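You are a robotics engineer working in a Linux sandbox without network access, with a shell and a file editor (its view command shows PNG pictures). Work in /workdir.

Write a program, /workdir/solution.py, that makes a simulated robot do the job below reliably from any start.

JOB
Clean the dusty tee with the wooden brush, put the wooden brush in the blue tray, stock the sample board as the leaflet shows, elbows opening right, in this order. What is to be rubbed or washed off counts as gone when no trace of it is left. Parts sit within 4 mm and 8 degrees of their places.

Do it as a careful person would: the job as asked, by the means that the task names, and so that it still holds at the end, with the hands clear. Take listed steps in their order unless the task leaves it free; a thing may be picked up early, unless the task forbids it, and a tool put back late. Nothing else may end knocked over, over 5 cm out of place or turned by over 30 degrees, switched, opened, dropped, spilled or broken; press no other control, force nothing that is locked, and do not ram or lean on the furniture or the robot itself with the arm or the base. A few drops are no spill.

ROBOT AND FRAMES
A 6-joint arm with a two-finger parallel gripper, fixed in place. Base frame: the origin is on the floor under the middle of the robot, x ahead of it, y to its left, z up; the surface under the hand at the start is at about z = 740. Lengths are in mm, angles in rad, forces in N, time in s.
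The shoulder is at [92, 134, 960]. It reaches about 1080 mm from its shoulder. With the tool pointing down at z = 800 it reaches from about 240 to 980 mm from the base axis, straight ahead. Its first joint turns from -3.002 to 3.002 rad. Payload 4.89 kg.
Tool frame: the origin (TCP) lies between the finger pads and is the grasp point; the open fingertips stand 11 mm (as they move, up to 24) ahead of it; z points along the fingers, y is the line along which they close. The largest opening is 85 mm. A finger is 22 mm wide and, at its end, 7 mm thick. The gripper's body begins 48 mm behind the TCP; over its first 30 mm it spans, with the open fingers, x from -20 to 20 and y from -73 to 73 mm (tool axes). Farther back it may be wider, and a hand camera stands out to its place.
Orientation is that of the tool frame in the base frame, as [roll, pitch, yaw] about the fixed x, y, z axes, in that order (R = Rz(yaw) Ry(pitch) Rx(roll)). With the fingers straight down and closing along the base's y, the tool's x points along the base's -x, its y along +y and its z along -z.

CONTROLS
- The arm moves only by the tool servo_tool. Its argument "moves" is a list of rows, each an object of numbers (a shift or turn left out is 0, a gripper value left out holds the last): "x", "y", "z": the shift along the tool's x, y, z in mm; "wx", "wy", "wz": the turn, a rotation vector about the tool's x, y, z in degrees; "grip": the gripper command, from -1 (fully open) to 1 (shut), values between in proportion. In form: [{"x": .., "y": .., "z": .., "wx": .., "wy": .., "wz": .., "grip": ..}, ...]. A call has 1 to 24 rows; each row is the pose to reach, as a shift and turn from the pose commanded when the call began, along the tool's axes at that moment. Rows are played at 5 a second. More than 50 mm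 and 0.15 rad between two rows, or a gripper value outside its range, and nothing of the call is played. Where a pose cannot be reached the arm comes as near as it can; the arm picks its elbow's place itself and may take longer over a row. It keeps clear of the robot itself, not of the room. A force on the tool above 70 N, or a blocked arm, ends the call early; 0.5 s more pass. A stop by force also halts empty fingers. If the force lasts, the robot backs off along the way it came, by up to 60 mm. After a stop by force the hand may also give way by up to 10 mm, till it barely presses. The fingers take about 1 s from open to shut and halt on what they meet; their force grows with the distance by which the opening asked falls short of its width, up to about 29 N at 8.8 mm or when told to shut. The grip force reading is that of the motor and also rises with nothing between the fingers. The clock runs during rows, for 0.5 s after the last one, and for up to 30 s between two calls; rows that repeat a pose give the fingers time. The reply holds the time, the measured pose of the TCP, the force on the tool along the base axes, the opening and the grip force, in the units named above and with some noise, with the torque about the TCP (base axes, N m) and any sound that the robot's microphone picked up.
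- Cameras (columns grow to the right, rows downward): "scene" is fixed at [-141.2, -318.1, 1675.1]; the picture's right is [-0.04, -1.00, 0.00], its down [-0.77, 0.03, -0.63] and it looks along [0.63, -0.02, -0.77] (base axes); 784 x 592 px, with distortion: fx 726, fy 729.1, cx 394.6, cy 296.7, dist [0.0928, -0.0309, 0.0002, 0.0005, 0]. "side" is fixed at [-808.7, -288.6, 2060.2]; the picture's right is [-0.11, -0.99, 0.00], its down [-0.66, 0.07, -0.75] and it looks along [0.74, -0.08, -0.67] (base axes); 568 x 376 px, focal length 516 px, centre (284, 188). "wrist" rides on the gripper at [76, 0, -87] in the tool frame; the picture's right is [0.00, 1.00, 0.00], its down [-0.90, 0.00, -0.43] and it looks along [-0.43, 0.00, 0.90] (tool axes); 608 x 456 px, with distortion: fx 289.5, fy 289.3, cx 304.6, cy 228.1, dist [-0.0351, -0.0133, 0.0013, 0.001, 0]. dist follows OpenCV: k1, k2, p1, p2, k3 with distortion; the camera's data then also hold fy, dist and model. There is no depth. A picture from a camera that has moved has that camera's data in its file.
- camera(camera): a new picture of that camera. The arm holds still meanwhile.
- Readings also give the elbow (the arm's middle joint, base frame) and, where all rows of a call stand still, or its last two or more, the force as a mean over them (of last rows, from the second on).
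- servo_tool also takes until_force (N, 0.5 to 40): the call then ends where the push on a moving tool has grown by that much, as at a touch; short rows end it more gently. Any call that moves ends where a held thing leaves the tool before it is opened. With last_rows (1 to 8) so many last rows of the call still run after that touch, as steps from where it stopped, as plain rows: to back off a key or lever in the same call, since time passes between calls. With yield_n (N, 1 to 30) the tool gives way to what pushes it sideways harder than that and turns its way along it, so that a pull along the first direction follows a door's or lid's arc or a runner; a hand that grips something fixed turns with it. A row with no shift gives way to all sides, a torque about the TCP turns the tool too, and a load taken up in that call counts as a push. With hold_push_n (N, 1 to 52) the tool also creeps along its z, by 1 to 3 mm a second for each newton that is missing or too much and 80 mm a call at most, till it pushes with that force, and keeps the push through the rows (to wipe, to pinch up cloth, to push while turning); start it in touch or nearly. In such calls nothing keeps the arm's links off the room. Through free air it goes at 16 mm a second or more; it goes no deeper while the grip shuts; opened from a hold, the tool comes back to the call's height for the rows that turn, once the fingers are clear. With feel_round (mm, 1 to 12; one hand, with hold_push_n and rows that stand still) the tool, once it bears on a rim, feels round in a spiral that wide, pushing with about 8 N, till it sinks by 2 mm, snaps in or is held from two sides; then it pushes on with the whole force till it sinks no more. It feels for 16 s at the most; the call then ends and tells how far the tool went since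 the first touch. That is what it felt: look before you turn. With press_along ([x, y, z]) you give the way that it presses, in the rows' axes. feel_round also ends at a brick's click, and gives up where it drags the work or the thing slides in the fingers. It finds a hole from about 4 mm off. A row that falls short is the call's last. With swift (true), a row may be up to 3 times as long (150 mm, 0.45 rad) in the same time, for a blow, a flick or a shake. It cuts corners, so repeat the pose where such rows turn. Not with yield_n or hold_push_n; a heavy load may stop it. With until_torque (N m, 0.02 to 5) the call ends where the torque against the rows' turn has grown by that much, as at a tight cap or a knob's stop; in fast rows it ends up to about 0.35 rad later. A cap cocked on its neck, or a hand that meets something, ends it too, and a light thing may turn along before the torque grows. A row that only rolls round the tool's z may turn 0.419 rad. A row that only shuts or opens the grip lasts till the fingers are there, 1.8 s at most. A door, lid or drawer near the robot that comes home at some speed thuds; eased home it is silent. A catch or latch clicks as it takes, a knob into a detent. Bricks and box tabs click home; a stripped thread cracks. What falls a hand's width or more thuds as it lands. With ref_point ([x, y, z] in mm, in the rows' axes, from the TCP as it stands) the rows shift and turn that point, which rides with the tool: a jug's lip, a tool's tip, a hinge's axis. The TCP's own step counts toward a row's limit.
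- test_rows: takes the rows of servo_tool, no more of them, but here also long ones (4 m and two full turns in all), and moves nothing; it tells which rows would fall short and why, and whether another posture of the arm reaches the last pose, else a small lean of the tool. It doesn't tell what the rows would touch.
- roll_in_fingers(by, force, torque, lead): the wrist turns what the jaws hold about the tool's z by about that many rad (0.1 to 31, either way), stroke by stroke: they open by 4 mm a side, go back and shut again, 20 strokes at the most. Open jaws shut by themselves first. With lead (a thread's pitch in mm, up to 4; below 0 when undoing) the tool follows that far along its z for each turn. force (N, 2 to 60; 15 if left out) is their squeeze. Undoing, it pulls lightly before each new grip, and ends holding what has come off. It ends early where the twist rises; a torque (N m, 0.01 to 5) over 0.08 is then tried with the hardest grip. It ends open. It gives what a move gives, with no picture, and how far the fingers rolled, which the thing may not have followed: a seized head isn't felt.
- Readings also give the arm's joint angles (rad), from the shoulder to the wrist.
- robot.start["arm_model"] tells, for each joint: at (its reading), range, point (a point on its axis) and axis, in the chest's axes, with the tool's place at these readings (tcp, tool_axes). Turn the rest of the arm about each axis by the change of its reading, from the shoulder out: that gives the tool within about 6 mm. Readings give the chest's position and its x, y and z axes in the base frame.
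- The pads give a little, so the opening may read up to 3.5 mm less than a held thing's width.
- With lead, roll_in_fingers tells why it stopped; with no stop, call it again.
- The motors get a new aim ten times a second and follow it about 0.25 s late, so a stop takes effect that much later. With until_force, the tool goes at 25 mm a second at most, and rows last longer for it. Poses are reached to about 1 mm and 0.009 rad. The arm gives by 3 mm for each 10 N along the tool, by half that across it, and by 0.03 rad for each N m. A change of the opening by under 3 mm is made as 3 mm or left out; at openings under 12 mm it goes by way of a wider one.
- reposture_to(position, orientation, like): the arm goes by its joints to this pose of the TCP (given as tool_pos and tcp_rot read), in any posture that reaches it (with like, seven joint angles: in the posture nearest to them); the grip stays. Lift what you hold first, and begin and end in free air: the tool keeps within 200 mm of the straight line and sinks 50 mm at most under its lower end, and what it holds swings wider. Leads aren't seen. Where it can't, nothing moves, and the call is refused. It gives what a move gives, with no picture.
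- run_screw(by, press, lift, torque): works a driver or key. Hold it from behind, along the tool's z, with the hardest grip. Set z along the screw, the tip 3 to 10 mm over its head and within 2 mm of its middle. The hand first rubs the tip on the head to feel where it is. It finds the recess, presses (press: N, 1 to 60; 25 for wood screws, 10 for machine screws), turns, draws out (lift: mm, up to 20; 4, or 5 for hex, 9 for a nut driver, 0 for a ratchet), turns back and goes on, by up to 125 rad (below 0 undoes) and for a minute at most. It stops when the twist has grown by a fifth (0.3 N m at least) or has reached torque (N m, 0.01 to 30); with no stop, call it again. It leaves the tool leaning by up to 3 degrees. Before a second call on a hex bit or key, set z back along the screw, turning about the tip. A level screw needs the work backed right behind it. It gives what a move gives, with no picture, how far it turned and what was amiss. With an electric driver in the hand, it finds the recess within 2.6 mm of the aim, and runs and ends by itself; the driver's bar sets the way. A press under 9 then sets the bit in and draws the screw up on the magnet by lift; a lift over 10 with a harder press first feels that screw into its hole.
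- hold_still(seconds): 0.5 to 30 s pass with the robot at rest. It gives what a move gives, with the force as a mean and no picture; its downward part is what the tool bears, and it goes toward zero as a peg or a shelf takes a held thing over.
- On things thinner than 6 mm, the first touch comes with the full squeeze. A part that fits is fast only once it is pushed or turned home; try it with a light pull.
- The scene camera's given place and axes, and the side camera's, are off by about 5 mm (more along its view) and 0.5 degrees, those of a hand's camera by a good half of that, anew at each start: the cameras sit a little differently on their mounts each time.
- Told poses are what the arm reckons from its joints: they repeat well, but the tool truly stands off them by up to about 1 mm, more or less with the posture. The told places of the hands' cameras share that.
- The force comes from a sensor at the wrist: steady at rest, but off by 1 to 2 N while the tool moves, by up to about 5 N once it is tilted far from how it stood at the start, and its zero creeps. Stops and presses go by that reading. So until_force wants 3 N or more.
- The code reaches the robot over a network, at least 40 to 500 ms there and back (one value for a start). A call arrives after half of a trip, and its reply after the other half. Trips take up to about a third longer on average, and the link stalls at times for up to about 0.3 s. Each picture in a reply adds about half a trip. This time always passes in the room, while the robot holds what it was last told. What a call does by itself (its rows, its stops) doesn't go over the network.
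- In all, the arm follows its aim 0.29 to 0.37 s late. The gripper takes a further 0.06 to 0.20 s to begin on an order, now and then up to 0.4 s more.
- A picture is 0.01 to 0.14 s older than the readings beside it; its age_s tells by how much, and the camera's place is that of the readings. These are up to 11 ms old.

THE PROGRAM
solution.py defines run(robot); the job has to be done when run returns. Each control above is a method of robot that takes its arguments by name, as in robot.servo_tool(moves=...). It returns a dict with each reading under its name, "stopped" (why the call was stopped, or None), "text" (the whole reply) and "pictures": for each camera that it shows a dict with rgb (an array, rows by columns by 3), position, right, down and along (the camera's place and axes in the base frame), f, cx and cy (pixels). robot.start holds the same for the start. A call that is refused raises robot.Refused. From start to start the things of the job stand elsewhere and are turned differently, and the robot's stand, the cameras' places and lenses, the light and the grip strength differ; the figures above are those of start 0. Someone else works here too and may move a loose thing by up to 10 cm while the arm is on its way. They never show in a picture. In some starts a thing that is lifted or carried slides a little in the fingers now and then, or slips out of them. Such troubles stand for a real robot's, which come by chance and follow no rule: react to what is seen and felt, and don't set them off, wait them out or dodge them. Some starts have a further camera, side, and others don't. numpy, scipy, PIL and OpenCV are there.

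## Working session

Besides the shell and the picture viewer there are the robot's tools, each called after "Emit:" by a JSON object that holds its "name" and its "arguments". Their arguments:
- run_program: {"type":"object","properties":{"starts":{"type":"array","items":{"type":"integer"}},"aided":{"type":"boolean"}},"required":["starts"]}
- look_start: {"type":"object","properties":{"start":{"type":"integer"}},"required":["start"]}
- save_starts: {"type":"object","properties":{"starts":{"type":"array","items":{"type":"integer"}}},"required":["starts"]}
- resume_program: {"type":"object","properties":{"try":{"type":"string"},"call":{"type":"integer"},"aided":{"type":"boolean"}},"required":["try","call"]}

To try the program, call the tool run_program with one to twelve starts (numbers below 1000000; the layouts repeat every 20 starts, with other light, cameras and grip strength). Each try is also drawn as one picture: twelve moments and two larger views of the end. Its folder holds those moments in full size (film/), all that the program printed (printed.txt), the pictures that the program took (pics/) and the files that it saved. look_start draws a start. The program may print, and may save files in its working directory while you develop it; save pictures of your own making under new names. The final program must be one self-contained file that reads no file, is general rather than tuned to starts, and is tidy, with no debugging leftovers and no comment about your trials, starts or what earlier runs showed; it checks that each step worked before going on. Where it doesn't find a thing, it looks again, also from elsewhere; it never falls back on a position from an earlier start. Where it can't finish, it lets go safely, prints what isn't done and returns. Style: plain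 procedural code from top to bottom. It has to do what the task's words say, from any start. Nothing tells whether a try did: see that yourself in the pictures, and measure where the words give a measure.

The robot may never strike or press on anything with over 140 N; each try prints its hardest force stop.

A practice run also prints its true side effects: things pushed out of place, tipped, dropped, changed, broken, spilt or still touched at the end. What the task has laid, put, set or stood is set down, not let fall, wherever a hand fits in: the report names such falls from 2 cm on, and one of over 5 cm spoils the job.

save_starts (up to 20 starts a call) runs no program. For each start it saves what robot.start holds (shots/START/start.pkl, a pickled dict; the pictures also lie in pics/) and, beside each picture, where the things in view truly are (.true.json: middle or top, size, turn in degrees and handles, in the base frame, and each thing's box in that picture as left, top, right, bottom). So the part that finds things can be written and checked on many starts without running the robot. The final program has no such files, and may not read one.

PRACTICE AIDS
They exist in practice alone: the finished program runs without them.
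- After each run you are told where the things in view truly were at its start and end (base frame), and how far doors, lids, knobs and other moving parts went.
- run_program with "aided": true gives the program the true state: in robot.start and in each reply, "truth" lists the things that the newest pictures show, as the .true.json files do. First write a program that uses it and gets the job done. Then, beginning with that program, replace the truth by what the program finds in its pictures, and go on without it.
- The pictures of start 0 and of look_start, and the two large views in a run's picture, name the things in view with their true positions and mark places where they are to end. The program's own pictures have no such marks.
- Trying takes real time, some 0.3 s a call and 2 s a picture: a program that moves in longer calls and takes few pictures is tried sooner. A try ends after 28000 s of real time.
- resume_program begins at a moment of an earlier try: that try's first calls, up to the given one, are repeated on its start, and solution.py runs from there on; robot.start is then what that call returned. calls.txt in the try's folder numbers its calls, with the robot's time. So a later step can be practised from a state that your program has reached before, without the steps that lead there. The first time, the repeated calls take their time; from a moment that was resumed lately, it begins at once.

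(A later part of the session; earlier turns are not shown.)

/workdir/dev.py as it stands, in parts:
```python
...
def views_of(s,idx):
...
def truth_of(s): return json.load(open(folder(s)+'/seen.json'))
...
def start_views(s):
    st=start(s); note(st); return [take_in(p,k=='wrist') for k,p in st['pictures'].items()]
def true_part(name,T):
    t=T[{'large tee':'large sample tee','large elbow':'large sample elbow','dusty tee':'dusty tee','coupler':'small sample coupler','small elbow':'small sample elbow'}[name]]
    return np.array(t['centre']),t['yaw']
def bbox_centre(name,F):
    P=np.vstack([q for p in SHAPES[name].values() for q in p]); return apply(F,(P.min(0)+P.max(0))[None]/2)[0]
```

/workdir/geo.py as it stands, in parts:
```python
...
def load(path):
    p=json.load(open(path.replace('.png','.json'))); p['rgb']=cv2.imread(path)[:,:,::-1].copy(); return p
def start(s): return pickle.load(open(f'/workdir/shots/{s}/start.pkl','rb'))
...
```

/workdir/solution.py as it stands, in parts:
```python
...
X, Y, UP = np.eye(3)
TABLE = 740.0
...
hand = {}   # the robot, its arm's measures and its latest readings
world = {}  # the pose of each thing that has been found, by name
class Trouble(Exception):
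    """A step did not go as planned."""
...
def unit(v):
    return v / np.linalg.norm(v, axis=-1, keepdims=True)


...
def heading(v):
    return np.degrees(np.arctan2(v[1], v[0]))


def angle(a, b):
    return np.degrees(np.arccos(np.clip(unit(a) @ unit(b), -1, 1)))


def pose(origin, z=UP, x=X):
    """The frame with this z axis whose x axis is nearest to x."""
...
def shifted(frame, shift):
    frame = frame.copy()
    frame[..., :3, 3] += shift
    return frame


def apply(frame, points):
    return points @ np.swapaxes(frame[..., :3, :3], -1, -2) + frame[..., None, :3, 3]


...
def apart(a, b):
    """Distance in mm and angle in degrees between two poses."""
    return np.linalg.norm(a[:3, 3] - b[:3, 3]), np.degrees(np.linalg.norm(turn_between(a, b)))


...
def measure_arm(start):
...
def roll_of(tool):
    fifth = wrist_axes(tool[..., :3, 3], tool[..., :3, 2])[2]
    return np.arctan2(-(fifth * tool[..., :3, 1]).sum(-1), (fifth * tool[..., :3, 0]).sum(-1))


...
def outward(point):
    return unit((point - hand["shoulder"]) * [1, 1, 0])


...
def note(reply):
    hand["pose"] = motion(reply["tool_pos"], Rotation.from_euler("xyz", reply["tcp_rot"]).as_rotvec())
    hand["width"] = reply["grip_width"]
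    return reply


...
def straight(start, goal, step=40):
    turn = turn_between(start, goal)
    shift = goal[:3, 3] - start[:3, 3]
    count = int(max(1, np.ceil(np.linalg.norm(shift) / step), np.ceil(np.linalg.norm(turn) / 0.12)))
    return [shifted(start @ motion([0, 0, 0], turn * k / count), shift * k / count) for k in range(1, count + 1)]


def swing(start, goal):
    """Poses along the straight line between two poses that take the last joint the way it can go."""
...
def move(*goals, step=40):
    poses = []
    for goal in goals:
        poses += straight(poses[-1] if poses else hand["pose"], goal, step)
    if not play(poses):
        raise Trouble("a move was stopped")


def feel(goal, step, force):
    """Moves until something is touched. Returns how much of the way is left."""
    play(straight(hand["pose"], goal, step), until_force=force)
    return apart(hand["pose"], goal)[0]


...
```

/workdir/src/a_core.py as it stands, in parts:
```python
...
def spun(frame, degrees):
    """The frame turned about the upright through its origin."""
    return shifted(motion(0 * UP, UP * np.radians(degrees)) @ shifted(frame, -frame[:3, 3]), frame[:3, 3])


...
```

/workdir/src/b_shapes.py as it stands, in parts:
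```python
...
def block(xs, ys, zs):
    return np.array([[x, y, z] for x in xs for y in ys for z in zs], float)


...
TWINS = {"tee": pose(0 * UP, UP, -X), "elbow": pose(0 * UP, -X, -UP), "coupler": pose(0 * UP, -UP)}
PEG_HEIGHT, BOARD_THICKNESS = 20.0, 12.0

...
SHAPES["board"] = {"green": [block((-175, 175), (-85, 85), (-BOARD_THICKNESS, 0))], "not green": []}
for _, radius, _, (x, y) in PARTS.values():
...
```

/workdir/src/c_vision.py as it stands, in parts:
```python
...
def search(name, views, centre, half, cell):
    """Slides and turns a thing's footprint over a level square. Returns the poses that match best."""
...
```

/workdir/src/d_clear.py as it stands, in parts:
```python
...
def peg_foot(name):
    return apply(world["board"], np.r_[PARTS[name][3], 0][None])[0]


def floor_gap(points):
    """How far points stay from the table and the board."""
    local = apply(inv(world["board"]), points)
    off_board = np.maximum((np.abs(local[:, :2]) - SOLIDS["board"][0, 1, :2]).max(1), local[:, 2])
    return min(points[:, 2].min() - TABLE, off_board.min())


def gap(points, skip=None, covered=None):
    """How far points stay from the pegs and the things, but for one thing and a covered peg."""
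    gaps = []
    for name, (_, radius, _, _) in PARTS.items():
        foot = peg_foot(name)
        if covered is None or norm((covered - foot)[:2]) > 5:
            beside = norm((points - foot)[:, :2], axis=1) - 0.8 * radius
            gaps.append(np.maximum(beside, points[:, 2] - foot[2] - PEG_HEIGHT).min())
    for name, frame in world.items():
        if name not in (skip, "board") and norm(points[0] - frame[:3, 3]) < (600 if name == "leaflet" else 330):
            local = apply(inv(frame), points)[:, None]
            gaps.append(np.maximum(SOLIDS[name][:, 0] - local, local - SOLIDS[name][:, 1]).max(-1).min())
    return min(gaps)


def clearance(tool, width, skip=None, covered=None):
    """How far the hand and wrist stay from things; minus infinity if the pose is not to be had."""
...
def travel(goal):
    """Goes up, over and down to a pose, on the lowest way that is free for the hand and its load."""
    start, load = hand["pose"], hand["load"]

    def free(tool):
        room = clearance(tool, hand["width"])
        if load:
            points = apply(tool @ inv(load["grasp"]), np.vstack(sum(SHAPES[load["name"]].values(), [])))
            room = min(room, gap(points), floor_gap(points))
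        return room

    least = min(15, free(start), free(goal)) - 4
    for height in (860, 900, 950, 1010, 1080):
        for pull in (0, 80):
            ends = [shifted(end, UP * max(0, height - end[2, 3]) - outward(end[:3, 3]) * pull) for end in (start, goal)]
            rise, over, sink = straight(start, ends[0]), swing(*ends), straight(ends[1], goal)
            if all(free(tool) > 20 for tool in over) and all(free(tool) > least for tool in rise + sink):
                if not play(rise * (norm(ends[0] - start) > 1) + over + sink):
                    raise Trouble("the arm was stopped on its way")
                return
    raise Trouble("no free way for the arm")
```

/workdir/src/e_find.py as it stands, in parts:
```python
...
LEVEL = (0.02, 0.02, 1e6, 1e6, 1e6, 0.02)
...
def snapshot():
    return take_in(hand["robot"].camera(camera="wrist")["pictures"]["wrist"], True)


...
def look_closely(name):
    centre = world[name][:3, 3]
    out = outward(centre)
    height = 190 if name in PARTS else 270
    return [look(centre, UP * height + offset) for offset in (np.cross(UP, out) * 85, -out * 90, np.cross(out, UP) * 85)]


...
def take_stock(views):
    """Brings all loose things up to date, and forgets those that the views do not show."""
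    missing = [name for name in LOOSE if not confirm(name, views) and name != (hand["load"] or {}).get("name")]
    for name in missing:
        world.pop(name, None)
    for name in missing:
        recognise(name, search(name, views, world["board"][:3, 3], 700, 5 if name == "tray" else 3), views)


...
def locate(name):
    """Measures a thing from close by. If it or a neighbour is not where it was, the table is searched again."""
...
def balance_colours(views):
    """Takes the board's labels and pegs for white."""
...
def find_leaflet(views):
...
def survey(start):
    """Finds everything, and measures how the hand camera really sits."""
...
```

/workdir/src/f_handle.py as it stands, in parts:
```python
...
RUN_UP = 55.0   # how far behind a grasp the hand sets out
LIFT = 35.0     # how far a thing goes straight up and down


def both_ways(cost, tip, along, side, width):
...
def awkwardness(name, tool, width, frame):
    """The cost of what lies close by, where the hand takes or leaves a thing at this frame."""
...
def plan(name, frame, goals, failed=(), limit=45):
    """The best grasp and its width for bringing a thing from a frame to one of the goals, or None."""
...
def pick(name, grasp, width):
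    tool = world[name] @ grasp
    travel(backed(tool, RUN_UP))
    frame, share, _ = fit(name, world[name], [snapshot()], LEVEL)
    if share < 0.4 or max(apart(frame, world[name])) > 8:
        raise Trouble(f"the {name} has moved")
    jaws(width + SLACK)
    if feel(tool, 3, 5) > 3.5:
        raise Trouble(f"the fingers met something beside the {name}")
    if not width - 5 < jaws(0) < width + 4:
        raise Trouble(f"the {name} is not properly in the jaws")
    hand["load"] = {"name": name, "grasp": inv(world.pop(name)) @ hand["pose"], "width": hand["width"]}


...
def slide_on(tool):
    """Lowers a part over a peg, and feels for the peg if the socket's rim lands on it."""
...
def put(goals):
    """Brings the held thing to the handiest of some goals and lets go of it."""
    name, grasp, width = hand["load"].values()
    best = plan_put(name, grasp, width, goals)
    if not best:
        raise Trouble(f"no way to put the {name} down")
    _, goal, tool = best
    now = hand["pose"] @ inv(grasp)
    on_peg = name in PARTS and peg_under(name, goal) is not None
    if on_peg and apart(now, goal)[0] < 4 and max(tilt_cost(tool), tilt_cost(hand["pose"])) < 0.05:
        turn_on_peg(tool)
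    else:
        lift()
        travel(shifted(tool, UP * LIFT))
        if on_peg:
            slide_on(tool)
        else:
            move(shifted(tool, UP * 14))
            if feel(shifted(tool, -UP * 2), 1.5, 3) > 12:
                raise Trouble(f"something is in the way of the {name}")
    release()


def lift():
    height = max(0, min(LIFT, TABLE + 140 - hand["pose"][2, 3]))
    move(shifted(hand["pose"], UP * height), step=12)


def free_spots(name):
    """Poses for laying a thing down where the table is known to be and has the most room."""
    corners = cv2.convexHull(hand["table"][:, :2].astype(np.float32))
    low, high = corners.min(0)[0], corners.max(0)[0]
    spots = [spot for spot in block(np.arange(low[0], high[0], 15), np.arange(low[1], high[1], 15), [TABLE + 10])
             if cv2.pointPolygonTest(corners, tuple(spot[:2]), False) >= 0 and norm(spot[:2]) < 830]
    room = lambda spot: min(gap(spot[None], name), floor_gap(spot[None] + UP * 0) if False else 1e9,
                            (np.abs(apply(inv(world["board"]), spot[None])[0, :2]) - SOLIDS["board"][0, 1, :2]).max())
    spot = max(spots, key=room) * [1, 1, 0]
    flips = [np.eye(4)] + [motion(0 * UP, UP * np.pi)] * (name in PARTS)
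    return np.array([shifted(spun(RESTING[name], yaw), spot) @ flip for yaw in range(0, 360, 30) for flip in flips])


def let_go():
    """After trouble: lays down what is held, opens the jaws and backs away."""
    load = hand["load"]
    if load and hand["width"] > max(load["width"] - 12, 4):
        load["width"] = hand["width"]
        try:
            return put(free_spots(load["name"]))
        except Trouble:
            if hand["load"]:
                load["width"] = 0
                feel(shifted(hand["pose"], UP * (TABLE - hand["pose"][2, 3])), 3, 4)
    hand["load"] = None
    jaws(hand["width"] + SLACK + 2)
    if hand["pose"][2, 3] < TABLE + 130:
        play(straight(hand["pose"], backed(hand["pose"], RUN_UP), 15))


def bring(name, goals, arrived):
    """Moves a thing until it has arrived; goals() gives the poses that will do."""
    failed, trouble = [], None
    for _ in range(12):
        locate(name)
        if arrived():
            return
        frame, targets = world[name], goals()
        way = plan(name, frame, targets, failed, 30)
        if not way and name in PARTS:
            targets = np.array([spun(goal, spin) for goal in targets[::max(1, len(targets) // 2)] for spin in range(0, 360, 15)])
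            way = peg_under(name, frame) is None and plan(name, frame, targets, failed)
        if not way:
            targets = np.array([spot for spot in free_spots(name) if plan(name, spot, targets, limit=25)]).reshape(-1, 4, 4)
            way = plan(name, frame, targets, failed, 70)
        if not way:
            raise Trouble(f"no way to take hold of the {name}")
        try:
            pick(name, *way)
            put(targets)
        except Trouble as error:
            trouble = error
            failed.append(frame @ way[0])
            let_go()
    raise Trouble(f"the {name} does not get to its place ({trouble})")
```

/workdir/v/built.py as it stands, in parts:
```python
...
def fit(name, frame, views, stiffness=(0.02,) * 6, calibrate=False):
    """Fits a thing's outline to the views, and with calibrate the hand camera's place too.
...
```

```bash
cd /workdir && python - <<'E'
s=open('src/f_handle.py').read()
s=s.replace('inv(world.pop(name)) @','inv(world[name]) @')
s=s.replace('''        travel(shifted(tool, UP * LIFT))
        if on_peg:
            slide_on(tool)
        else:
            move(shifted(tool, UP * 14))
            if feel(shifted(tool, -UP * 2), 1.5, 3) > 12:
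                raise Trouble(f"something is in the way of the {name}")
''','''        travel(shifted(tool, UP * LIFT))
        world[name] = goal
        if on_peg:
            slide_on(tool)
        elif feel(shifted(tool, -UP * 2), 2, 3) > 12:
            raise Trouble(f"something is in the way of the {name}")
''')
a=s.index('    room = lambda spot'); b=s.index('    flips = ')
s=s[:a]+'''    beside_board = lambda spot: (np.abs(apply(inv(world["board"]), spot[None])[0, :2]) - BOARD_HALF).max()
    spot = max(spots, key=lambda spot: min(gap(spot[None], name), beside_board(spot))) * [1, 1, 0]
'''+s[b:]
s=s.replace('if load and hand["width"] > max(load["width"] - 12, 4):','if load and hand["width"] > 4:')
s=s[:s.index('def bring(')]+'''def among(name, goals, distance, degrees):
    return any(off < distance and turn < degrees for off, turn in (apart(world[name], goal) for goal in goals))


def bring(name, goals, arrived, halfway=()):
    """Moves a thing until it has arrived. goals() gives the poses that will do.

    If none can be had with one grasp, the thing goes by a halfway pose or by a free spot on the table.
    """
    failed, trouble = [], None
    for _ in range(12):
        locate(name)
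        if arrived():
            return
        frame, targets = world[name], goals()
        way = plan(name, frame, targets, failed, 25)
        if not way and len(halfway) and not among(name, halfway, 4, 12):
            targets = halfway
            way = plan(name, frame, targets, failed)
        if not way:
            targets = goals()
            way = plan(name, frame, targets, failed, 70)
        if not way:
            onward = halfway if len(halfway) else targets
            targets = np.array([spot for spot in free_spots(name) if plan(name, spot, onward, limit=25)]).reshape(-1, 4, 4)
            way = plan(name, frame, targets, failed, 120)
        if not way:
            raise Trouble(f"no way to take hold of the {name}")
        try:
            pick(name, *way)
            put(targets)
        except Trouble as error:
            trouble = error
            failed.append(frame @ way[0])
            let_go()
    raise Trouble(f"the {name} does not get to its place ({trouble})")


def standing(name, peg, leg, headings):
    """A part's poses on a peg with this leg down, in each of its two like ways, at these headings from the board's."""
    kind, _, arm, _ = PARTS[name]
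    frame = pose(peg_foot(peg) + UP * arm, UP, world["board"][:3, 0]) @ inv(pose(0 * UP, -leg, X if leg[2] else -UP))
    return np.array([spun(frame, turn) @ twin for turn in headings for twin in (np.eye(4), TWINS[kind])]).reshape(-1, 4, 4)


def stand(name, peg, leg, headings, tolerance):
    goals = standing(name, peg, leg, headings)
    bring(name, lambda: goals, lambda: among(name, goals, 1, tolerance), standing(name, peg, leg, ANY_HEADING))
'''
s=s.replace('''LIFT = 35.0     # how far a thing goes straight up and down
''','''LIFT = 35.0     # how far a thing goes straight up and down
ANY_HEADING = range(0, 360, 15)
''')
open('src/f_handle.py','w').write(s)
s=open('src/b_shapes.py').read()
s=s.replace('PEG_HEIGHT, BOARD_THICKNESS = 20.0, 12.0','PEG_HEIGHT, BOARD_THICKNESS, BOARD_HALF = 20.0, 12.0, (175, 85)').replace('block((-175, 175), (-85, 85), (-BOARD_THICKNESS, 0))','block((-1, 1), (-1, 1), (-1, 0)) * [*BOARD_HALF, BOARD_THICKNESS]')
open('src/b_shapes.py','w').write(s)
s=open('src/d_clear.py').read()
s=s.replace('SOLIDS["board"][0, 1, :2]','BOARD_HALF').replace('''    gaps = []
''','''    gaps, skip = [], ("board", skip, hand["load"] and hand["load"]["name"])
''').replace('if name not in (skip, "board") and','if name not in skip and').replace('but for one thing and a covered peg','but for the load, one more thing and a covered peg')
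a=s.index('    least = min(15')
s=s[:a]+'''    def passes(poses, room):
        return all(free(tool) >= room for tool in poses)

    for height in (860, 900, 950, 1010, 1080):
        for pull in (0, 80):
            up, down = [shifted(end, UP * max(0, height - end[2, 3]) - outward(end[:3, 3]) * pull) for end in (start, goal)]
            rise, over, sink = straight(start, up), swing(up, down), straight(down, goal)
            if passes(over, 20) and passes(rise, min(15, free(start)) - 4) and passes(sink, min(15, free(goal)) - 4):
                if not play(rise + over + sink):
                    raise Trouble("the arm was stopped on its way")
                return
    raise Trouble("no free way for the arm")
'''
open('src/d_clear.py','w').write(s)
s=open('src/e_find.py').read()
s=s.replace(''' and name != (hand["load"] or {}).get("name")]''',']')
open('src/e_find.py','w').write(s)
E
cat > src/g_clean.py <<'E'


# ---------------------------------------------------------------- brushing

TEE, HOLDER = "dusty tee", "small elbow"    # the tee is brushed on the peg of the part that is stocked last
BRUSH_TIP = 99.0
FERRULE_WIDTH = 40.0
FERRULE_GRASP = pose(X * 24.6 + UP * 8.3, X - UP, X + UP)


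def parking_places():
    """Poses of the brush across two free pegs from which it can be taken by the ferrule."""
    places = []
    feet = [peg_foot(name) for name in PARTS if name != HOLDER]
    for head in feet:
        for tail in feet:
            if 80 < norm(head - tail) < 120:
                place = pose(head - unit(head - tail) * 37 + UP * (PEG_HEIGHT + 6), UP, head - tail)
                points = apply(place, np.vstack(sum(SHAPES["brush"].values(), [])))
                aloof = norm((points - peg_foot(HOLDER))[:, :2], axis=1).min()
                cost = awkwardness("brush", place @ FERRULE_GRASP, FERRULE_WIDTH, place) + max(0, 130 - aloof) / 10
                if cost < 30 and gap(points + UP * 8, "brush") > 4:
                    places.append((cost + abs(roll_of(place @ FERRULE_GRASP)), place))
    return np.array([place for _, place in sorted(places, key=lambda entry: entry[0])[:2]]).reshape(-1, 4, 4)


def parked():
    frame = world["brush"]
    return (abs(frame[2, 3] - TABLE - BOARD_THICKNESS - PEG_HEIGHT - 6) < 1 and angle(frame[:3, 2] * frame[2, 2], UP) < 1
            and awkwardness("brush", upward(frame) @ FERRULE_GRASP, FERRULE_WIDTH, frame) < 30
            and norm((frame[:3, 3] - peg_foot(HOLDER))[:2]) > 90)


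def upward(frame):
    """The brush is alike on both faces: its frame with z on the upper one."""
    return pose(frame[:3, 3], frame[:3, 2] * frame[2, 2], frame[:3, 0])


def in_socket(tee, leg, depth, drop, aside):
    """The brush leaning 30 degrees down into a socket, its tip so deep in, so far below the axis and so far aside."""
    axis = tee[:3, :3] @ leg
    along = -axis * 0.866 - UP * 0.5
    tip = tee[:3, 3] + axis * (PARTS[TEE][2] - depth) - UP * drop + np.cross(UP, axis) * aside
    return pose(tip - along * BRUSH_TIP, UP * 0.866 - axis * 0.5, along)


def on_side(tee, side, face, height, off, aside):
    """The brush hanging down one flat side of the tee, its tip so high above and so far off the middle."""
    away = tee[:3, 1] * side
    along = -UP * 0.966 - away * 0.259
    tip = tee[:3, 3] + UP * height + away * off + tee[:3, 0] * aside
    return pose(tip - along * BRUSH_TIP, face * (UP * 0.259 - away * 0.966), along)


def brushing_room(poses):
    tools = [frame @ FERRULE_GRASP for frame in poses]
    return min(min(clearance(tool, FERRULE_WIDTH, "brush", None), 30) - 40 * (abs(roll_of(tool)) > 2.6) for tool in tools)


def socket_room(tee, leg):
    return brushing_room([in_socket(tee, leg, depth, drop, 0) for depth, drop in ((-30, -40), (26, 15))])


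def side_room(tee, side, face):
    return brushing_room([on_side(tee, side, face, height, off, 0) for height, off in ((30, 35), (-25, 5), (0, 5))])


def brush_socket(leg, aside):
    """Eases the bristles into a socket, bears them on its wall and works them to and fro."""
    tool = lambda depth, drop: in_socket(world[TEE], leg, depth, drop, aside) @ hand["load"]["grasp"]
    travel(tool(-30, -40))
    snapshot()
    move(tool(-8, 1), step=15)
    entered = feel(tool(12, 1), 1.6, 3) < 4
    strokes = 0
    if entered:
        move(tool(10, 15), step=4)
        deepest = 24 - feel(tool(26, 15), 1.6, 3)
        while strokes < 14 and deepest > 17:
            if play([tool(depth, 15) for depth in (deepest - 16, deepest) * 2], until_force=6):
                strokes += 2
            else:
                deepest -= 1.5
        snapshot()
        move(tool(8, 1), step=15)
    move(tool(-14, 1), tool(-30, -40), step=15)
    return strokes >= 14


def brush_side(side):
    """Strokes one flat side of the tee up and down."""
    face = max((1, -1), key=lambda face: side_room(world[TEE], side, face) + face)
    tool = lambda height, off, aside=0: on_side(world[TEE], side, face, height, off, aside) @ hand["load"]["grasp"]
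    travel(tool(30, 35))
    snapshot()
    move(tool(-25, 30), step=15)
    move(tool(-25, 5.5), step=5)
    for aside in (0, 7, -7, 0, 0):
        if not play([tool(height, 5.5, aside) for height in (-12.5, 0, -12.5, -25) * 6]):
            raise Trouble("the brush caught on the tee")
    snapshot()
    move(tool(-25, 30), tool(30, 35), step=15)


def brush_tee(legs, sides):
    """Takes the brush, brushes these sides and sockets and lays it back."""
    bring("brush", parking_places, parked)
    world["brush"] = upward(world["brush"])
    place = world["brush"]
    pick("brush", FERRULE_GRASP, FERRULE_WIDTH)
    snapshot()
    lift()
    for side in sides:
        brush_side(side)
    for leg in legs:
        good = 0
        for aside in (4.5, -4.5, 3, -3, 5.5):
            good += good < 2 and brush_socket(leg, aside)
    put(place[None])


def clean_tee():
    bring("brush", parking_places, parked)
    for down, legs, sides in ((X, [-UP], []), (-UP, [X, -X], [1, -1])):
        def room(turn):
            tee = standing(TEE, HOLDER, down, [turn])[0]
            return min([socket_room(tee, leg) for leg in legs]
                       + [max(side_room(tee, side, face) for face in (1, -1)) for side in sides])
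        rooms = {turn: min(room(turn + off) for off in (-8, 8)) for turn in ANY_HEADING}
        stand(TEE, HOLDER, down, [turn for turn in rooms if rooms[turn] >= min(15, max(rooms.values()))], 8)
        brush_tee(legs, sides)
E
cat > src/h_run.py <<'E'


# ---------------------------------------------------------------- the job

def tray_places():
    return np.array([spun(world["tray"] @ pose([along, 0, 12]), turn) for along in (0, -12, 12) for turn in (0, 180)])


def in_tray():
    points = apply(inv(world["tray"]) @ world["brush"], np.vstack(sum(SHAPES["brush"].values(), [])))
    return (np.abs(points[:, :2]).max(0) < [130, 50]).all() and world["brush"][2, 3] < TABLE + 15


def stow_brush():
    locate("tray")
    bring("brush", tray_places, in_tray)


def stock(name):
    if name == "coupler":
        stand(name, name, -UP, ANY_HEADING, 12)
    else:
        stand(name, name, -UP, [0], 3)


def run(robot):
    hand.update({"robot": robot, "load": None, "white": np.ones(3), "camera error": np.eye(4)})
    note(robot.start)
    measure_arm(robot.start)
    hand["eye"] = apply(inv(hand["pose"]), np.array([robot.start["pictures"]["wrist"]["position"]]))[0]
    survey(robot.start)
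    clean_tee()
    stow_brush()
    for name in PARTS:
        stock(name)
E
cat > build.sh <<'E'
#!/bin/sh
# build.sh [extra dev files]
cat src/*.py "$@" > solution.py && python -m py_compile solution.py
E
chmod +x build.sh
cat > plantest.py <<'E'
from dev import *
import pickle
W=pickle.load(open('v/worlds.pkl','rb'))
# kinematic stand-in for the robot: checks that every planning step finds a way
def fake_play(poses,**k): hand['pose']=poses[-1]; hand['rows']=hand.get('rows',0)+len(poses); return True
def fake_jaws(w):
    hand['width']=hand.get('want',27) if w==0 else min(w,85); return hand['width']
play=fake_play
import dev; g=dev.__dict__
g['play']=fake_play; g['jaws']=fake_jaws; g['snapshot']=lambda:None; g['fit']=lambda n,f,*a:(f,1,999)
def loc(name):
    look_closely(name)
    if name in PARTS:
        for foot in map(peg_foot,PARTS):
            if norm((world[name][:3,3]-foot)[:2])<4: world[name][:3,3]=foot+UP*PARTS[name][2]; return
    if name=='brush' and world[name][2,3]>774: world[name][2,3]=778
g['locate']=loc
op=pick
def npick(name,grasp,width):
    hand['want']=width; t=world[name]@grasp; LOG.append(f"{name[:7]}:{angle(t[:3,2],-UP):.0f}a{awkwardness(name,t,width,world[name]):.0f}"); op(name,grasp,width)
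g['pick']=npick
orl=release
def nrel():
    l=hand['load']; LOG[-1]+=f">{angle(hand['pose'][:3,2],-UP):.0f}a{awkwardness(l['name'],shifted(hand['pose'],UP*2),l['width'],hand['pose']@inv(l['grasp'])):.0f}"+('' if world[l['name']][2,3]>770 or l['name']=='brush' else 'STAGE'); orl()
g['release']=nrel
for s in map(int,sys.argv[1:]) if sys.argv[1:] else range(20):
    st=start(s); hand.update(load=None,rows=0); note(st); measure_arm(st); hand['eye']=np.array([76.,0,-87]); LOG=[]; t=time.time()
    world.clear(); world.update(W[s][0]); hand['table']=np.array([f[:3,3] for f in world.values()])
    try:
        clean_tee(); stow_brush()
        for n in PARTS: stock(n)
    except Trouble as e: LOG.append('TROUBLE '+str(e))
    print(s,' '.join(LOG),hand['rows'],f'{time.time()-t:.0f}s')
E
cat > t1.py <<'E'
from dev import *
import pickle
out={}
for s in map(int,sys.argv[1:]) if sys.argv[1:] else range(20):
    world.clear(); hand.update({'camera error':np.eye(4),'white':np.ones(3),'load':None}); T=truth_of(s); t=time.time()
    F=search('board',start_views(s),400*X,1000,6)[0]
    vs=views_of(s,range(10)); G=search('board',vs[2:4],F[:3,3],300,4)[0]
    world['board']=fit('board',G,vs[:6],LEVEL)[0]; balance_colours(vs[:6]); find_leaflet(vs[:6])
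    world['board']=fit('board',world['board'],vs,LEVEL,True)[0]; balance_colours(vs); take_stock(vs)
    G=world['leaflet']; tl=T['sample board leaflet']; d=(np.array(tl['centre'])-G[:3,3])@pose(0*UP,UP,G[:3,0])[:3,:3]; line=f"{s} leaf {d[:2].round()} {(heading(G[:3,0])-tl['yaw']+180)%360-180:.0f}|"
    line+=f"tray {norm(world['tray'][:2,3]-T['blue tray']['centre'][:2]):.1f}|"
    tb=T['wooden brush']; G=world.get('brush',np.eye(4)); line+=f"brush {norm(G[:3,3]-tb['centre']):.0f} {angle(G[:3,2],UP):.0f}/{tb['tilt']}|"
    for name in PARTS:
        G=world.get(name,np.eye(4)); line+=f" {norm(bbox_centre(name,G)-true_part(name,T)[0]):.1f}{'' if abs(G[2,1])>.9999 else '*'}"
    print(line,round(time.time()-t)); out[s]=(dict(world),hand['camera error'],hand['white'])
pickle.dump(out,open('v/worlds.pkl','wb'))
E
python t1.py && timeout 250 python plantest.py 0 1 2
```

```text
0 leaf [-2. 97.] -0|tray 1.6|brush 1 16/21| 0.4 1.8 1.0 0.7 1.4 8
1 leaf [-12.  93.] 1|tray 0.5|brush 1 2/1| 4.2* 0.8 1.1 1.4 1.3 8
2 leaf [-2. 90.] -0|tray 2.0|brush 1 12/11| 2.0 1.6 1.2 0.8 0.5 8
3 leaf [ 2. 94.] 0|tray 1.0|brush 3 10/10| 0.8 2.0* 1.3 0.6 0.6 8
4 leaf [-3. 97.] -0|tray 0.9|brush 1 10/7| 1.7 1.4 1.3 1.1 1.1 8
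5 leaf [ 0. 91.] 0|tray 0.9|brush 1 24/31| 1.2 0.8 0.9 0.8 1.6 8
6 leaf [-4. 98.] -0|tray 1.9|brush 1 10/9| 1.9 1.7 2.3 1.7 1.4 7
7 leaf [ 3. 95.] 0|tray 0.9|brush 2 7/6| 0.7 1.5 1.4 0.8 1.3 7
8 leaf [ -6. 102.] 0|tray 0.2|brush 1 6/8| 0.2 1.2 0.8 0.7 0.9 7
9 leaf [-2. 97.] -1|tray 0.6|brush 1 8/14| 1.7 1.1 0.6 0.7 1.1 7
10 leaf [-0. 97.] -0|tray 0.2|brush 2 12/11| 0.7 1.6 1.5 1.2 1.8 8
11 leaf [ 5. 89.] -0|tray 0.8|brush 1 12/7| 1.8 1.2 0.5 0.7 0.8 8
12 leaf [ 3. 90.] 0|tray 2.3|brush 1 1/0| 1.0 0.9 0.9 1.3 1.0 8
13 leaf [-3. 91.] -1|tray 0.9|brush 3 39/37| 0.7 1.6 0.5 1.1 1.6 8
14 leaf [-0. 92.] 1|tray 1.2|brush 1 2/3| 1.0 1.4 1.2 1.0 1.4 8
15 leaf [-7. 90.] -1|tray 1.7|brush 1 2/1| 0.4 0.6 0.7 0.8 1.6 8
16 leaf [ 2. 92.] -0|tray 0.9|brush 1 3/2| 0.9 1.7 2.2 1.1 2.7 7
17 leaf [-10.  93.] -0|tray 0.8|brush 1 6/3| 0.9 1.3 1.5 1.2 0.9 7
18 leaf [-10.  96.] -0|tray 1.5|brush 1 2/1| 1.9 1.8 1.5 1.2 1.8 7
19 leaf [ 0. 90.] 0|tray 0.2|brush 1 7/3| 1.9 1.3 1.3 0.5 1.4 8
0 brush:16a0>0a0 dusty t:45a0>45a0 brush:45a0>45a0 dusty t:45a0>45a0 brush:45a0>45a0 brush:0a0>0a0 large t:40a0>50a0 large e:40a0>50a0 large e:0a0>0a0 dusty t:0a0>0a0 coupler:45a0>45a0 small e:35a0>55a0 2330 8s
1 brush:2a0>0a0 dusty t:45a0>45a0 brush:45a0>45a0 dusty t:45a0>45a0 brush:45a0>45a0 brush:0a0>0a0 large t:36a0>50a0 large e:45a0>45a8 large e:0a0>0a0 dusty t:0a0>0a0 coupler:40a0>50a0 small e:35a0>55a0 2379 6s
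2 brush:12a0>0a0 dusty t:45a0>45a0 brush:45a0>45a0 dusty t:45a0>45a0 brush:45a0>45a0 brush:0a0>0a0 large t:40a0>50a0 large e:30a0>60a0 large e:0a0>0a0 dusty t:0a0>0a0 coupler:45a0>45a0 small e:35a0>55a0 2438 7s
```

```bash
cd /workdir && ls && cat build.sh && wc -l src/*.py && cat src/a_core.py src/b_shapes.py
```

```text
bore.py
build.sh
collect.py
crops.py
dev.py
exp1.py
expc.py
expv.py
geo.py
insp.py
lib0.py
lib1.py
montage.py
pics
plantest.py
rim.py
rimv.py
runs
shots
solution.py
src
start0
t1.py
t2.py
t3.py
teeview.py
v
#!/bin/sh
# build.sh [extra dev files]
cat src/*.py "$@" > solution.py && python -m py_compile solution.py
  193 src/a_core.py
   86 src/b_shapes.py
  155 src/c_vision.py
   74 src/d_clear.py
  169 src/e_find.py
  236 src/f_handle.py
  131 src/g_clean.py
   35 src/h_run.py
 1079 total
"""Cleans the dusty tee with the brush, puts the brush in the tray and stocks the sample board.

Lengths are in mm. A pose is a 4 x 4 matrix in the base frame.
"""
from functools import lru_cache

import cv2
import numpy as np
from numpy.linalg import inv, norm
from scipy.ndimage import map_coordinates
from scipy.spatial.transform import Rotation

X, Y, UP = np.eye(3)
TABLE = 740.0
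OPEN = 85.0

hand = {}   # the robot, its arm's measures and its latest readings
world = {}  # the pose of each thing that has been found, by name


class Trouble(Exception):
    """A step did not go as planned."""


# ---------------------------------------------------------------- geometry

def unit(v):
    return v / norm(v, axis=-1, keepdims=True)


def level(degrees):
    return np.array([np.cos(np.radians(degrees)), np.sin(np.radians(degrees)), 0.0])


def heading(v):
    return np.degrees(np.arctan2(v[1], v[0]))


def angle(a, b):
    return np.degrees(np.arccos(np.clip(unit(a) @ unit(b), -1, 1)))


def pose(origin, z=UP, x=X):
    """The frame with this z axis whose x axis is nearest to x."""
    z = unit(np.asarray(z, float))
    x = unit(x - z * (x @ z))
    frame = np.eye(4)
    frame[:3] = np.c_[x, np.cross(z, x), z, origin]
    return frame


def motion(shift, turn):
    frame = np.eye(4)
    frame[:3] = np.c_[Rotation.from_rotvec(turn).as_matrix(), shift]
    return frame


def shifted(frame, shift):
    frame = frame.copy()
    frame[..., :3, 3] += shift
    return frame


def spun(frame, degrees):
    """The frame turned about the upright through its origin."""
    return shifted(motion(0 * UP, UP * np.radians(degrees)) @ shifted(frame, -frame[:3, 3]), frame[:3, 3])


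def backed(tool, distance):
    return shifted(tool, -tool[:3, 2] * distance)


def apply(frame, points):
    return points @ np.swapaxes(frame[..., :3, :3], -1, -2) + frame[..., None, :3, 3]


def turn_between(a, b):
    return Rotation.from_matrix(a[:3, :3].T @ b[:3, :3]).as_rotvec()


def apart(a, b):
    """Distance in mm and angle in degrees between two poses."""
    return norm(a[:3, 3] - b[:3, 3]), np.degrees(norm(turn_between(a, b)))


# ---------------------------------------------------------------- the arm's reach

def measure_arm(start):
    model = start["arm_model"]
    points = np.array(model["point"]) + start["chest position"]
    tcp = np.array(model["tcp"]) + start["chest position"]
    along, across = unit(np.array(model["tool_axes"][2])), unit(np.array(model["axis"][1]))
    length = (tcp - points[5]) @ along
    wrist = tcp - along * length
    link = lambda a, b: norm(np.cross(a - b, across))
    hand.update(shoulder=np.r_[points[0][:2], points[1][2]], length=length, offset=(wrist - points[0]) @ across,
                knee=link(wrist, points[4]), reach=link(points[3], points[1]) + link(points[4], points[3]))


def wrist_axes(position, along):
    """For a tool's place and direction: the wrist's centre, the elbow's axis and the fifth joint's axis."""
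    centre = position - along * hand["length"]
    out = centre - hand["shoulder"]
    radius = np.hypot(out[..., 0], out[..., 1])
    bearing = np.arctan2(out[..., 1], out[..., 0]) - np.arcsin(np.minimum(hand["offset"] / radius, 1))
    across = np.stack([-np.sin(bearing), np.cos(bearing), 0 * bearing], -1)
    return centre, across, unit(np.cross(across, along))


def roll_of(tool):
    fifth = wrist_axes(tool[..., :3, 3], tool[..., :3, 2])[2]
    return np.arctan2(-(fifth * tool[..., :3, 1]).sum(-1), (fifth * tool[..., :3, 0]).sum(-1))


def reachable(tool):
    centre, across, fifth = wrist_axes(tool[..., :3, 3], tool[..., :3, 2])
    forearm = centre + fifth * hand["knee"] - across * hand["offset"] - hand["shoulder"]
    span = norm(forearm, axis=-1)
    ahead = (np.cross(across, UP) * forearm).sum(-1)
    return ((span < hand["reach"] - 12) & (span > 210) & (ahead > 80) & (np.abs(roll_of(tool)) < 2.9)
            & (np.abs((across * tool[..., :3, 2]).sum(-1)) < 0.92) & (tool[..., 2, 2] < -0.3))


def outward(point):
    return unit((point - hand["shoulder"]) * [1, 1, 0])


# ---------------------------------------------------------------- moving

def note(reply):
    hand["pose"] = motion(reply["tool_pos"], Rotation.from_euler("xyz", reply["tcp_rot"]).as_rotvec())
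    hand["width"] = reply["grip_width"]
    return reply


def play(poses, **options):
    """Moves through the poses. Returns False if the robot stopped on the way."""
    for first in range(0, len(poses), 24):
        rows = []
        for goal in poses[first:first + 24]:
            shift = (goal[:3, 3] - hand["pose"][:3, 3]) @ hand["pose"][:3, :3]
            turn = np.degrees(turn_between(hand["pose"], goal))
            rows.append(dict(zip(("x", "y", "z", "wx", "wy", "wz"), np.r_[shift, turn].tolist())))
        stopped = note(hand["robot"].servo_tool(moves=rows, **options))["stopped"]
        if hand["load"] and hand["width"] < hand["load"]["width"] - 5:
            raise Trouble(f"the {hand['load']['name']} slipped")
        if stopped:
            return False
        if max(apart(hand["pose"], goal)) > 6:
            raise Trouble("the arm fell short of a pose")
    return True


def straight(start, goal, step=40):
    turn = turn_between(start, goal)
    shift = goal[:3, 3] - start[:3, 3]
    count = int(max(1, np.ceil(norm(shift) / step), np.ceil(norm(turn) / 0.12)))
    return [shifted(start @ motion([0, 0, 0], turn * k / count), shift * k / count) for k in range(1, count + 1)]


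def swing(start, goal):
    """Poses along the straight line between two poses that take the last joint the way it can go."""
    rolls = roll_of(start), roll_of(goal)
    count = len(straight(start, goal))
    while True:
        poses = []
        for share in np.arange(1, count + 1) / count:
            position = start[:3, 3] * (1 - share) + goal[:3, 3] * share
            along = unit(start[:3, 2] * (1 - share) + goal[:3, 2] * share)
            roll = rolls[0] * (1 - share) + rolls[1] * share
            poses.append(pose(position, along, wrist_axes(position, along)[2]) @ motion([0, 0, 0], UP * roll))
        if max(apart(a, b)[1] for a, b in zip([start] + poses, poses)) < 7.2:
            return poses
        count = int(count * 1.2) + 1


def move(*goals, step=40):
    poses = []
    for goal in goals:
        poses += straight(poses[-1] if poses else hand["pose"], goal, step)
    if not play(poses):
        raise Trouble("a move was stopped")


def feel(goal, step, force):
    """Moves until something is touched. Returns how much of the way is left."""
    play(straight(hand["pose"], goal, step), until_force=force)
    return apart(hand["pose"], goal)[0]


def jaws(width):
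    note(hand["robot"].servo_tool(moves=[{"grip": float(1 - 2 * min(width, OPEN) / OPEN)}]))
    return hand["width"]


# ---------------------------------------------------------------- what the things look like
# A shape lists its convex pieces, as corner points, under their colours.

def block(xs, ys, zs):
    return np.array([[x, y, z] for x in xs for y in ys for z in zs], float)


def ring(centre, axis, radius, other=None):
    """An oval round an axis in the x-z plane, with this radius along y and the other across."""
    turns = np.linspace(0, 2 * np.pi, 20, endpoint=False)
    flat = np.c_[radius * np.cos(turns), (other or radius) * np.sin(turns), 0 * turns]
    return apply(pose(centre, axis, Y), flat)


def tube(*rings):
    return [np.r_[a, b] for a, b in zip(rings, rings[1:])]


def fitting(kind, radius, arm):
    """The origin lies where the legs meet, the leg for the peg points down and the others lie along x."""
    mouth = ring(-UP * arm, UP, radius)
    if kind == "coupler":
        return tube(mouth, ring(UP * arm, UP, radius))
    if kind == "tee":
        return tube(mouth, ring(0 * UP, UP, radius)) + tube(ring(-X * arm, X, radius), ring(X * arm, X, radius))
    bend = [ring(radius * (X * (1 - np.cos(a)) - UP * (1 - np.sin(a))), UP * np.cos(a) + X * np.sin(a), radius)
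            for a in np.linspace(0, np.pi / 2, 6)]
    return [np.r_[mouth, bend[0]], np.vstack(bend), np.r_[bend[-1], ring(X * arm, X, radius)]]


# The parts in the leaflet's order: kind, radius, length of a leg, and their peg's place on the board.
PARTS = {"large tee": ("tee", 16.2, 46.3, (-60, 50)),
         "large elbow": ("elbow", 16.2, 46.3, (55, 50)),
         "dusty tee": ("tee", 13.4, 39.1, (-110, -27)),
         "coupler": ("coupler", 13.4, 25.5, (0, -27)),
         "small elbow": ("elbow", 13.4, 39.1, (100, -27))}
LEGS = {"tee": (-UP, X, -X), "elbow": (-UP, X), "coupler": (-UP, UP)}
TWINS = {"tee": pose(0 * UP, UP, -X), "elbow": pose(0 * UP, -X, -UP), "coupler": pose(0 * UP, -UP)}
PEG_HEIGHT, BOARD_THICKNESS, BOARD_HALF = 20.0, 12.0, (175, 85)

SHAPES = {name: {"plain": fitting(*part[:3])} for name, part in PARTS.items()}
SHAPES["board"] = {"green": [block((-1, 1), (-1, 1), (-1, 0)) * [*BOARD_HALF, BOARD_THICKNESS]], "not green": []}
for _, radius, _, (x, y) in PARTS.values():
    peg = [ring([x, y, z], UP, 0.76 * radius - less) for z, less in ((0, 0), (PEG_HEIGHT - 1, 0), (PEG_HEIGHT, 1))]
    SHAPES["board"]["not green"] += [np.vstack(peg), block((x - 44, x + 44), (y - 41, y - 21), [0])]

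# The brush lies in its x-y plane with the bristles toward x.
SHAPES["brush"] = {colour: tube(*[ring(X * x, X, wide, thick) for x, wide, thick in profile]) for colour, profile in (
    ("yellow", ((-65, 9.8, 4.8), (-45, 8.8, 4.8), (-12, 6.2, 4.5), (0, 6.8, 4.5), (8, 11, 5), (18, 17, 5.5), (25, 18, 5.5))),
    ("blue", ((-97, 3, 2), (-88, 7.5, 4), (-76, 9.6, 4.8), (-65, 9.8, 4.8))),
    (None, ((25, 19, 6), (50, 19, 6), (97, 25, 6))))}
SHAPES["tray"] = {"blue": [np.vstack([ring([x, y, z], UP, 12) for x, y, z in block((-118, 118), (-38, 38), (0, 20))])]}
# The leaflet's origin is the middle of its lower edge, and its prop is on the side of y.
SHAPES["leaflet"] = {"plain": [block((-210, 210), [0], (0, 20)), block((-210, 210), [0], (20, 297))],
                     None: [block((-210, 210), (0, 100), (0, 297))]}

# How each thing rests on the table, at a heading of zero.
RESTING = {name: pose(UP * (TABLE + part[1]), Y) for name, part in PARTS.items()}
RESTING.update(board=pose(UP * (TABLE + BOARD_THICKNESS)), brush=pose(UP * (TABLE + 6)), tray=pose(UP * TABLE),
               leaflet=motion(UP * TABLE, -X * np.radians(27)))

# The boxes that the hand keeps clear of, by their lowest and highest corners.
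SOLIDS = {name: [piece for pieces in shape.values() for piece in pieces] for name, shape in SHAPES.items()}
SOLIDS["tray"] = [wall * side for side in ([1, 1, 1], [-1, -1, 1])
                  for wall in (block((-130, 130), (45, 51), (0, 20)), block((125, 131), (-50, 50), (0, 20)))]
SOLIDS = {name: np.array([[box.min(0), box.max(0)] for box in boxes]) for name, boxes in SOLIDS.items()}


def fingertip(width):
    """How far the fingertips stand ahead of the TCP."""
    return np.sqrt(57 ** 2 - (width / 2 - 5) ** 2) - 33


def hand_boxes(width):
    """The hand in the tool frame: pads, fingers, knuckles, links, palm, body, socket, camera and its bracket."""
    half, tip = width / 2, fingertip(width)
    finger = [block((-11, 11), (half, half + 7.5), (tip - 39, tip)),
              block((-11, 11), (half + 7, half + 14), (tip - 45, tip - 6)),
              block((-14, 14), (half + 5, half + 33), (tip - 60, tip - 42)),
              block((-19.5, 19.5), (half - 5, 62 + 0.16 * width), (-100, tip - 55))]
    return [box * [1, side, 1] for box in finger for side in (1, -1)] + [
        block((-19.5, 19.5), (-30, 30), (-100, -53)), block((-38, 38), (-40, 40), (-190, -85)),
        block((-53, -30), (-20, 20), (-125, -88)), block((65, 101), (-30, 30), (-122, -86)),
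        block((35, 90), (-25, 25), (-135, -112))]
```

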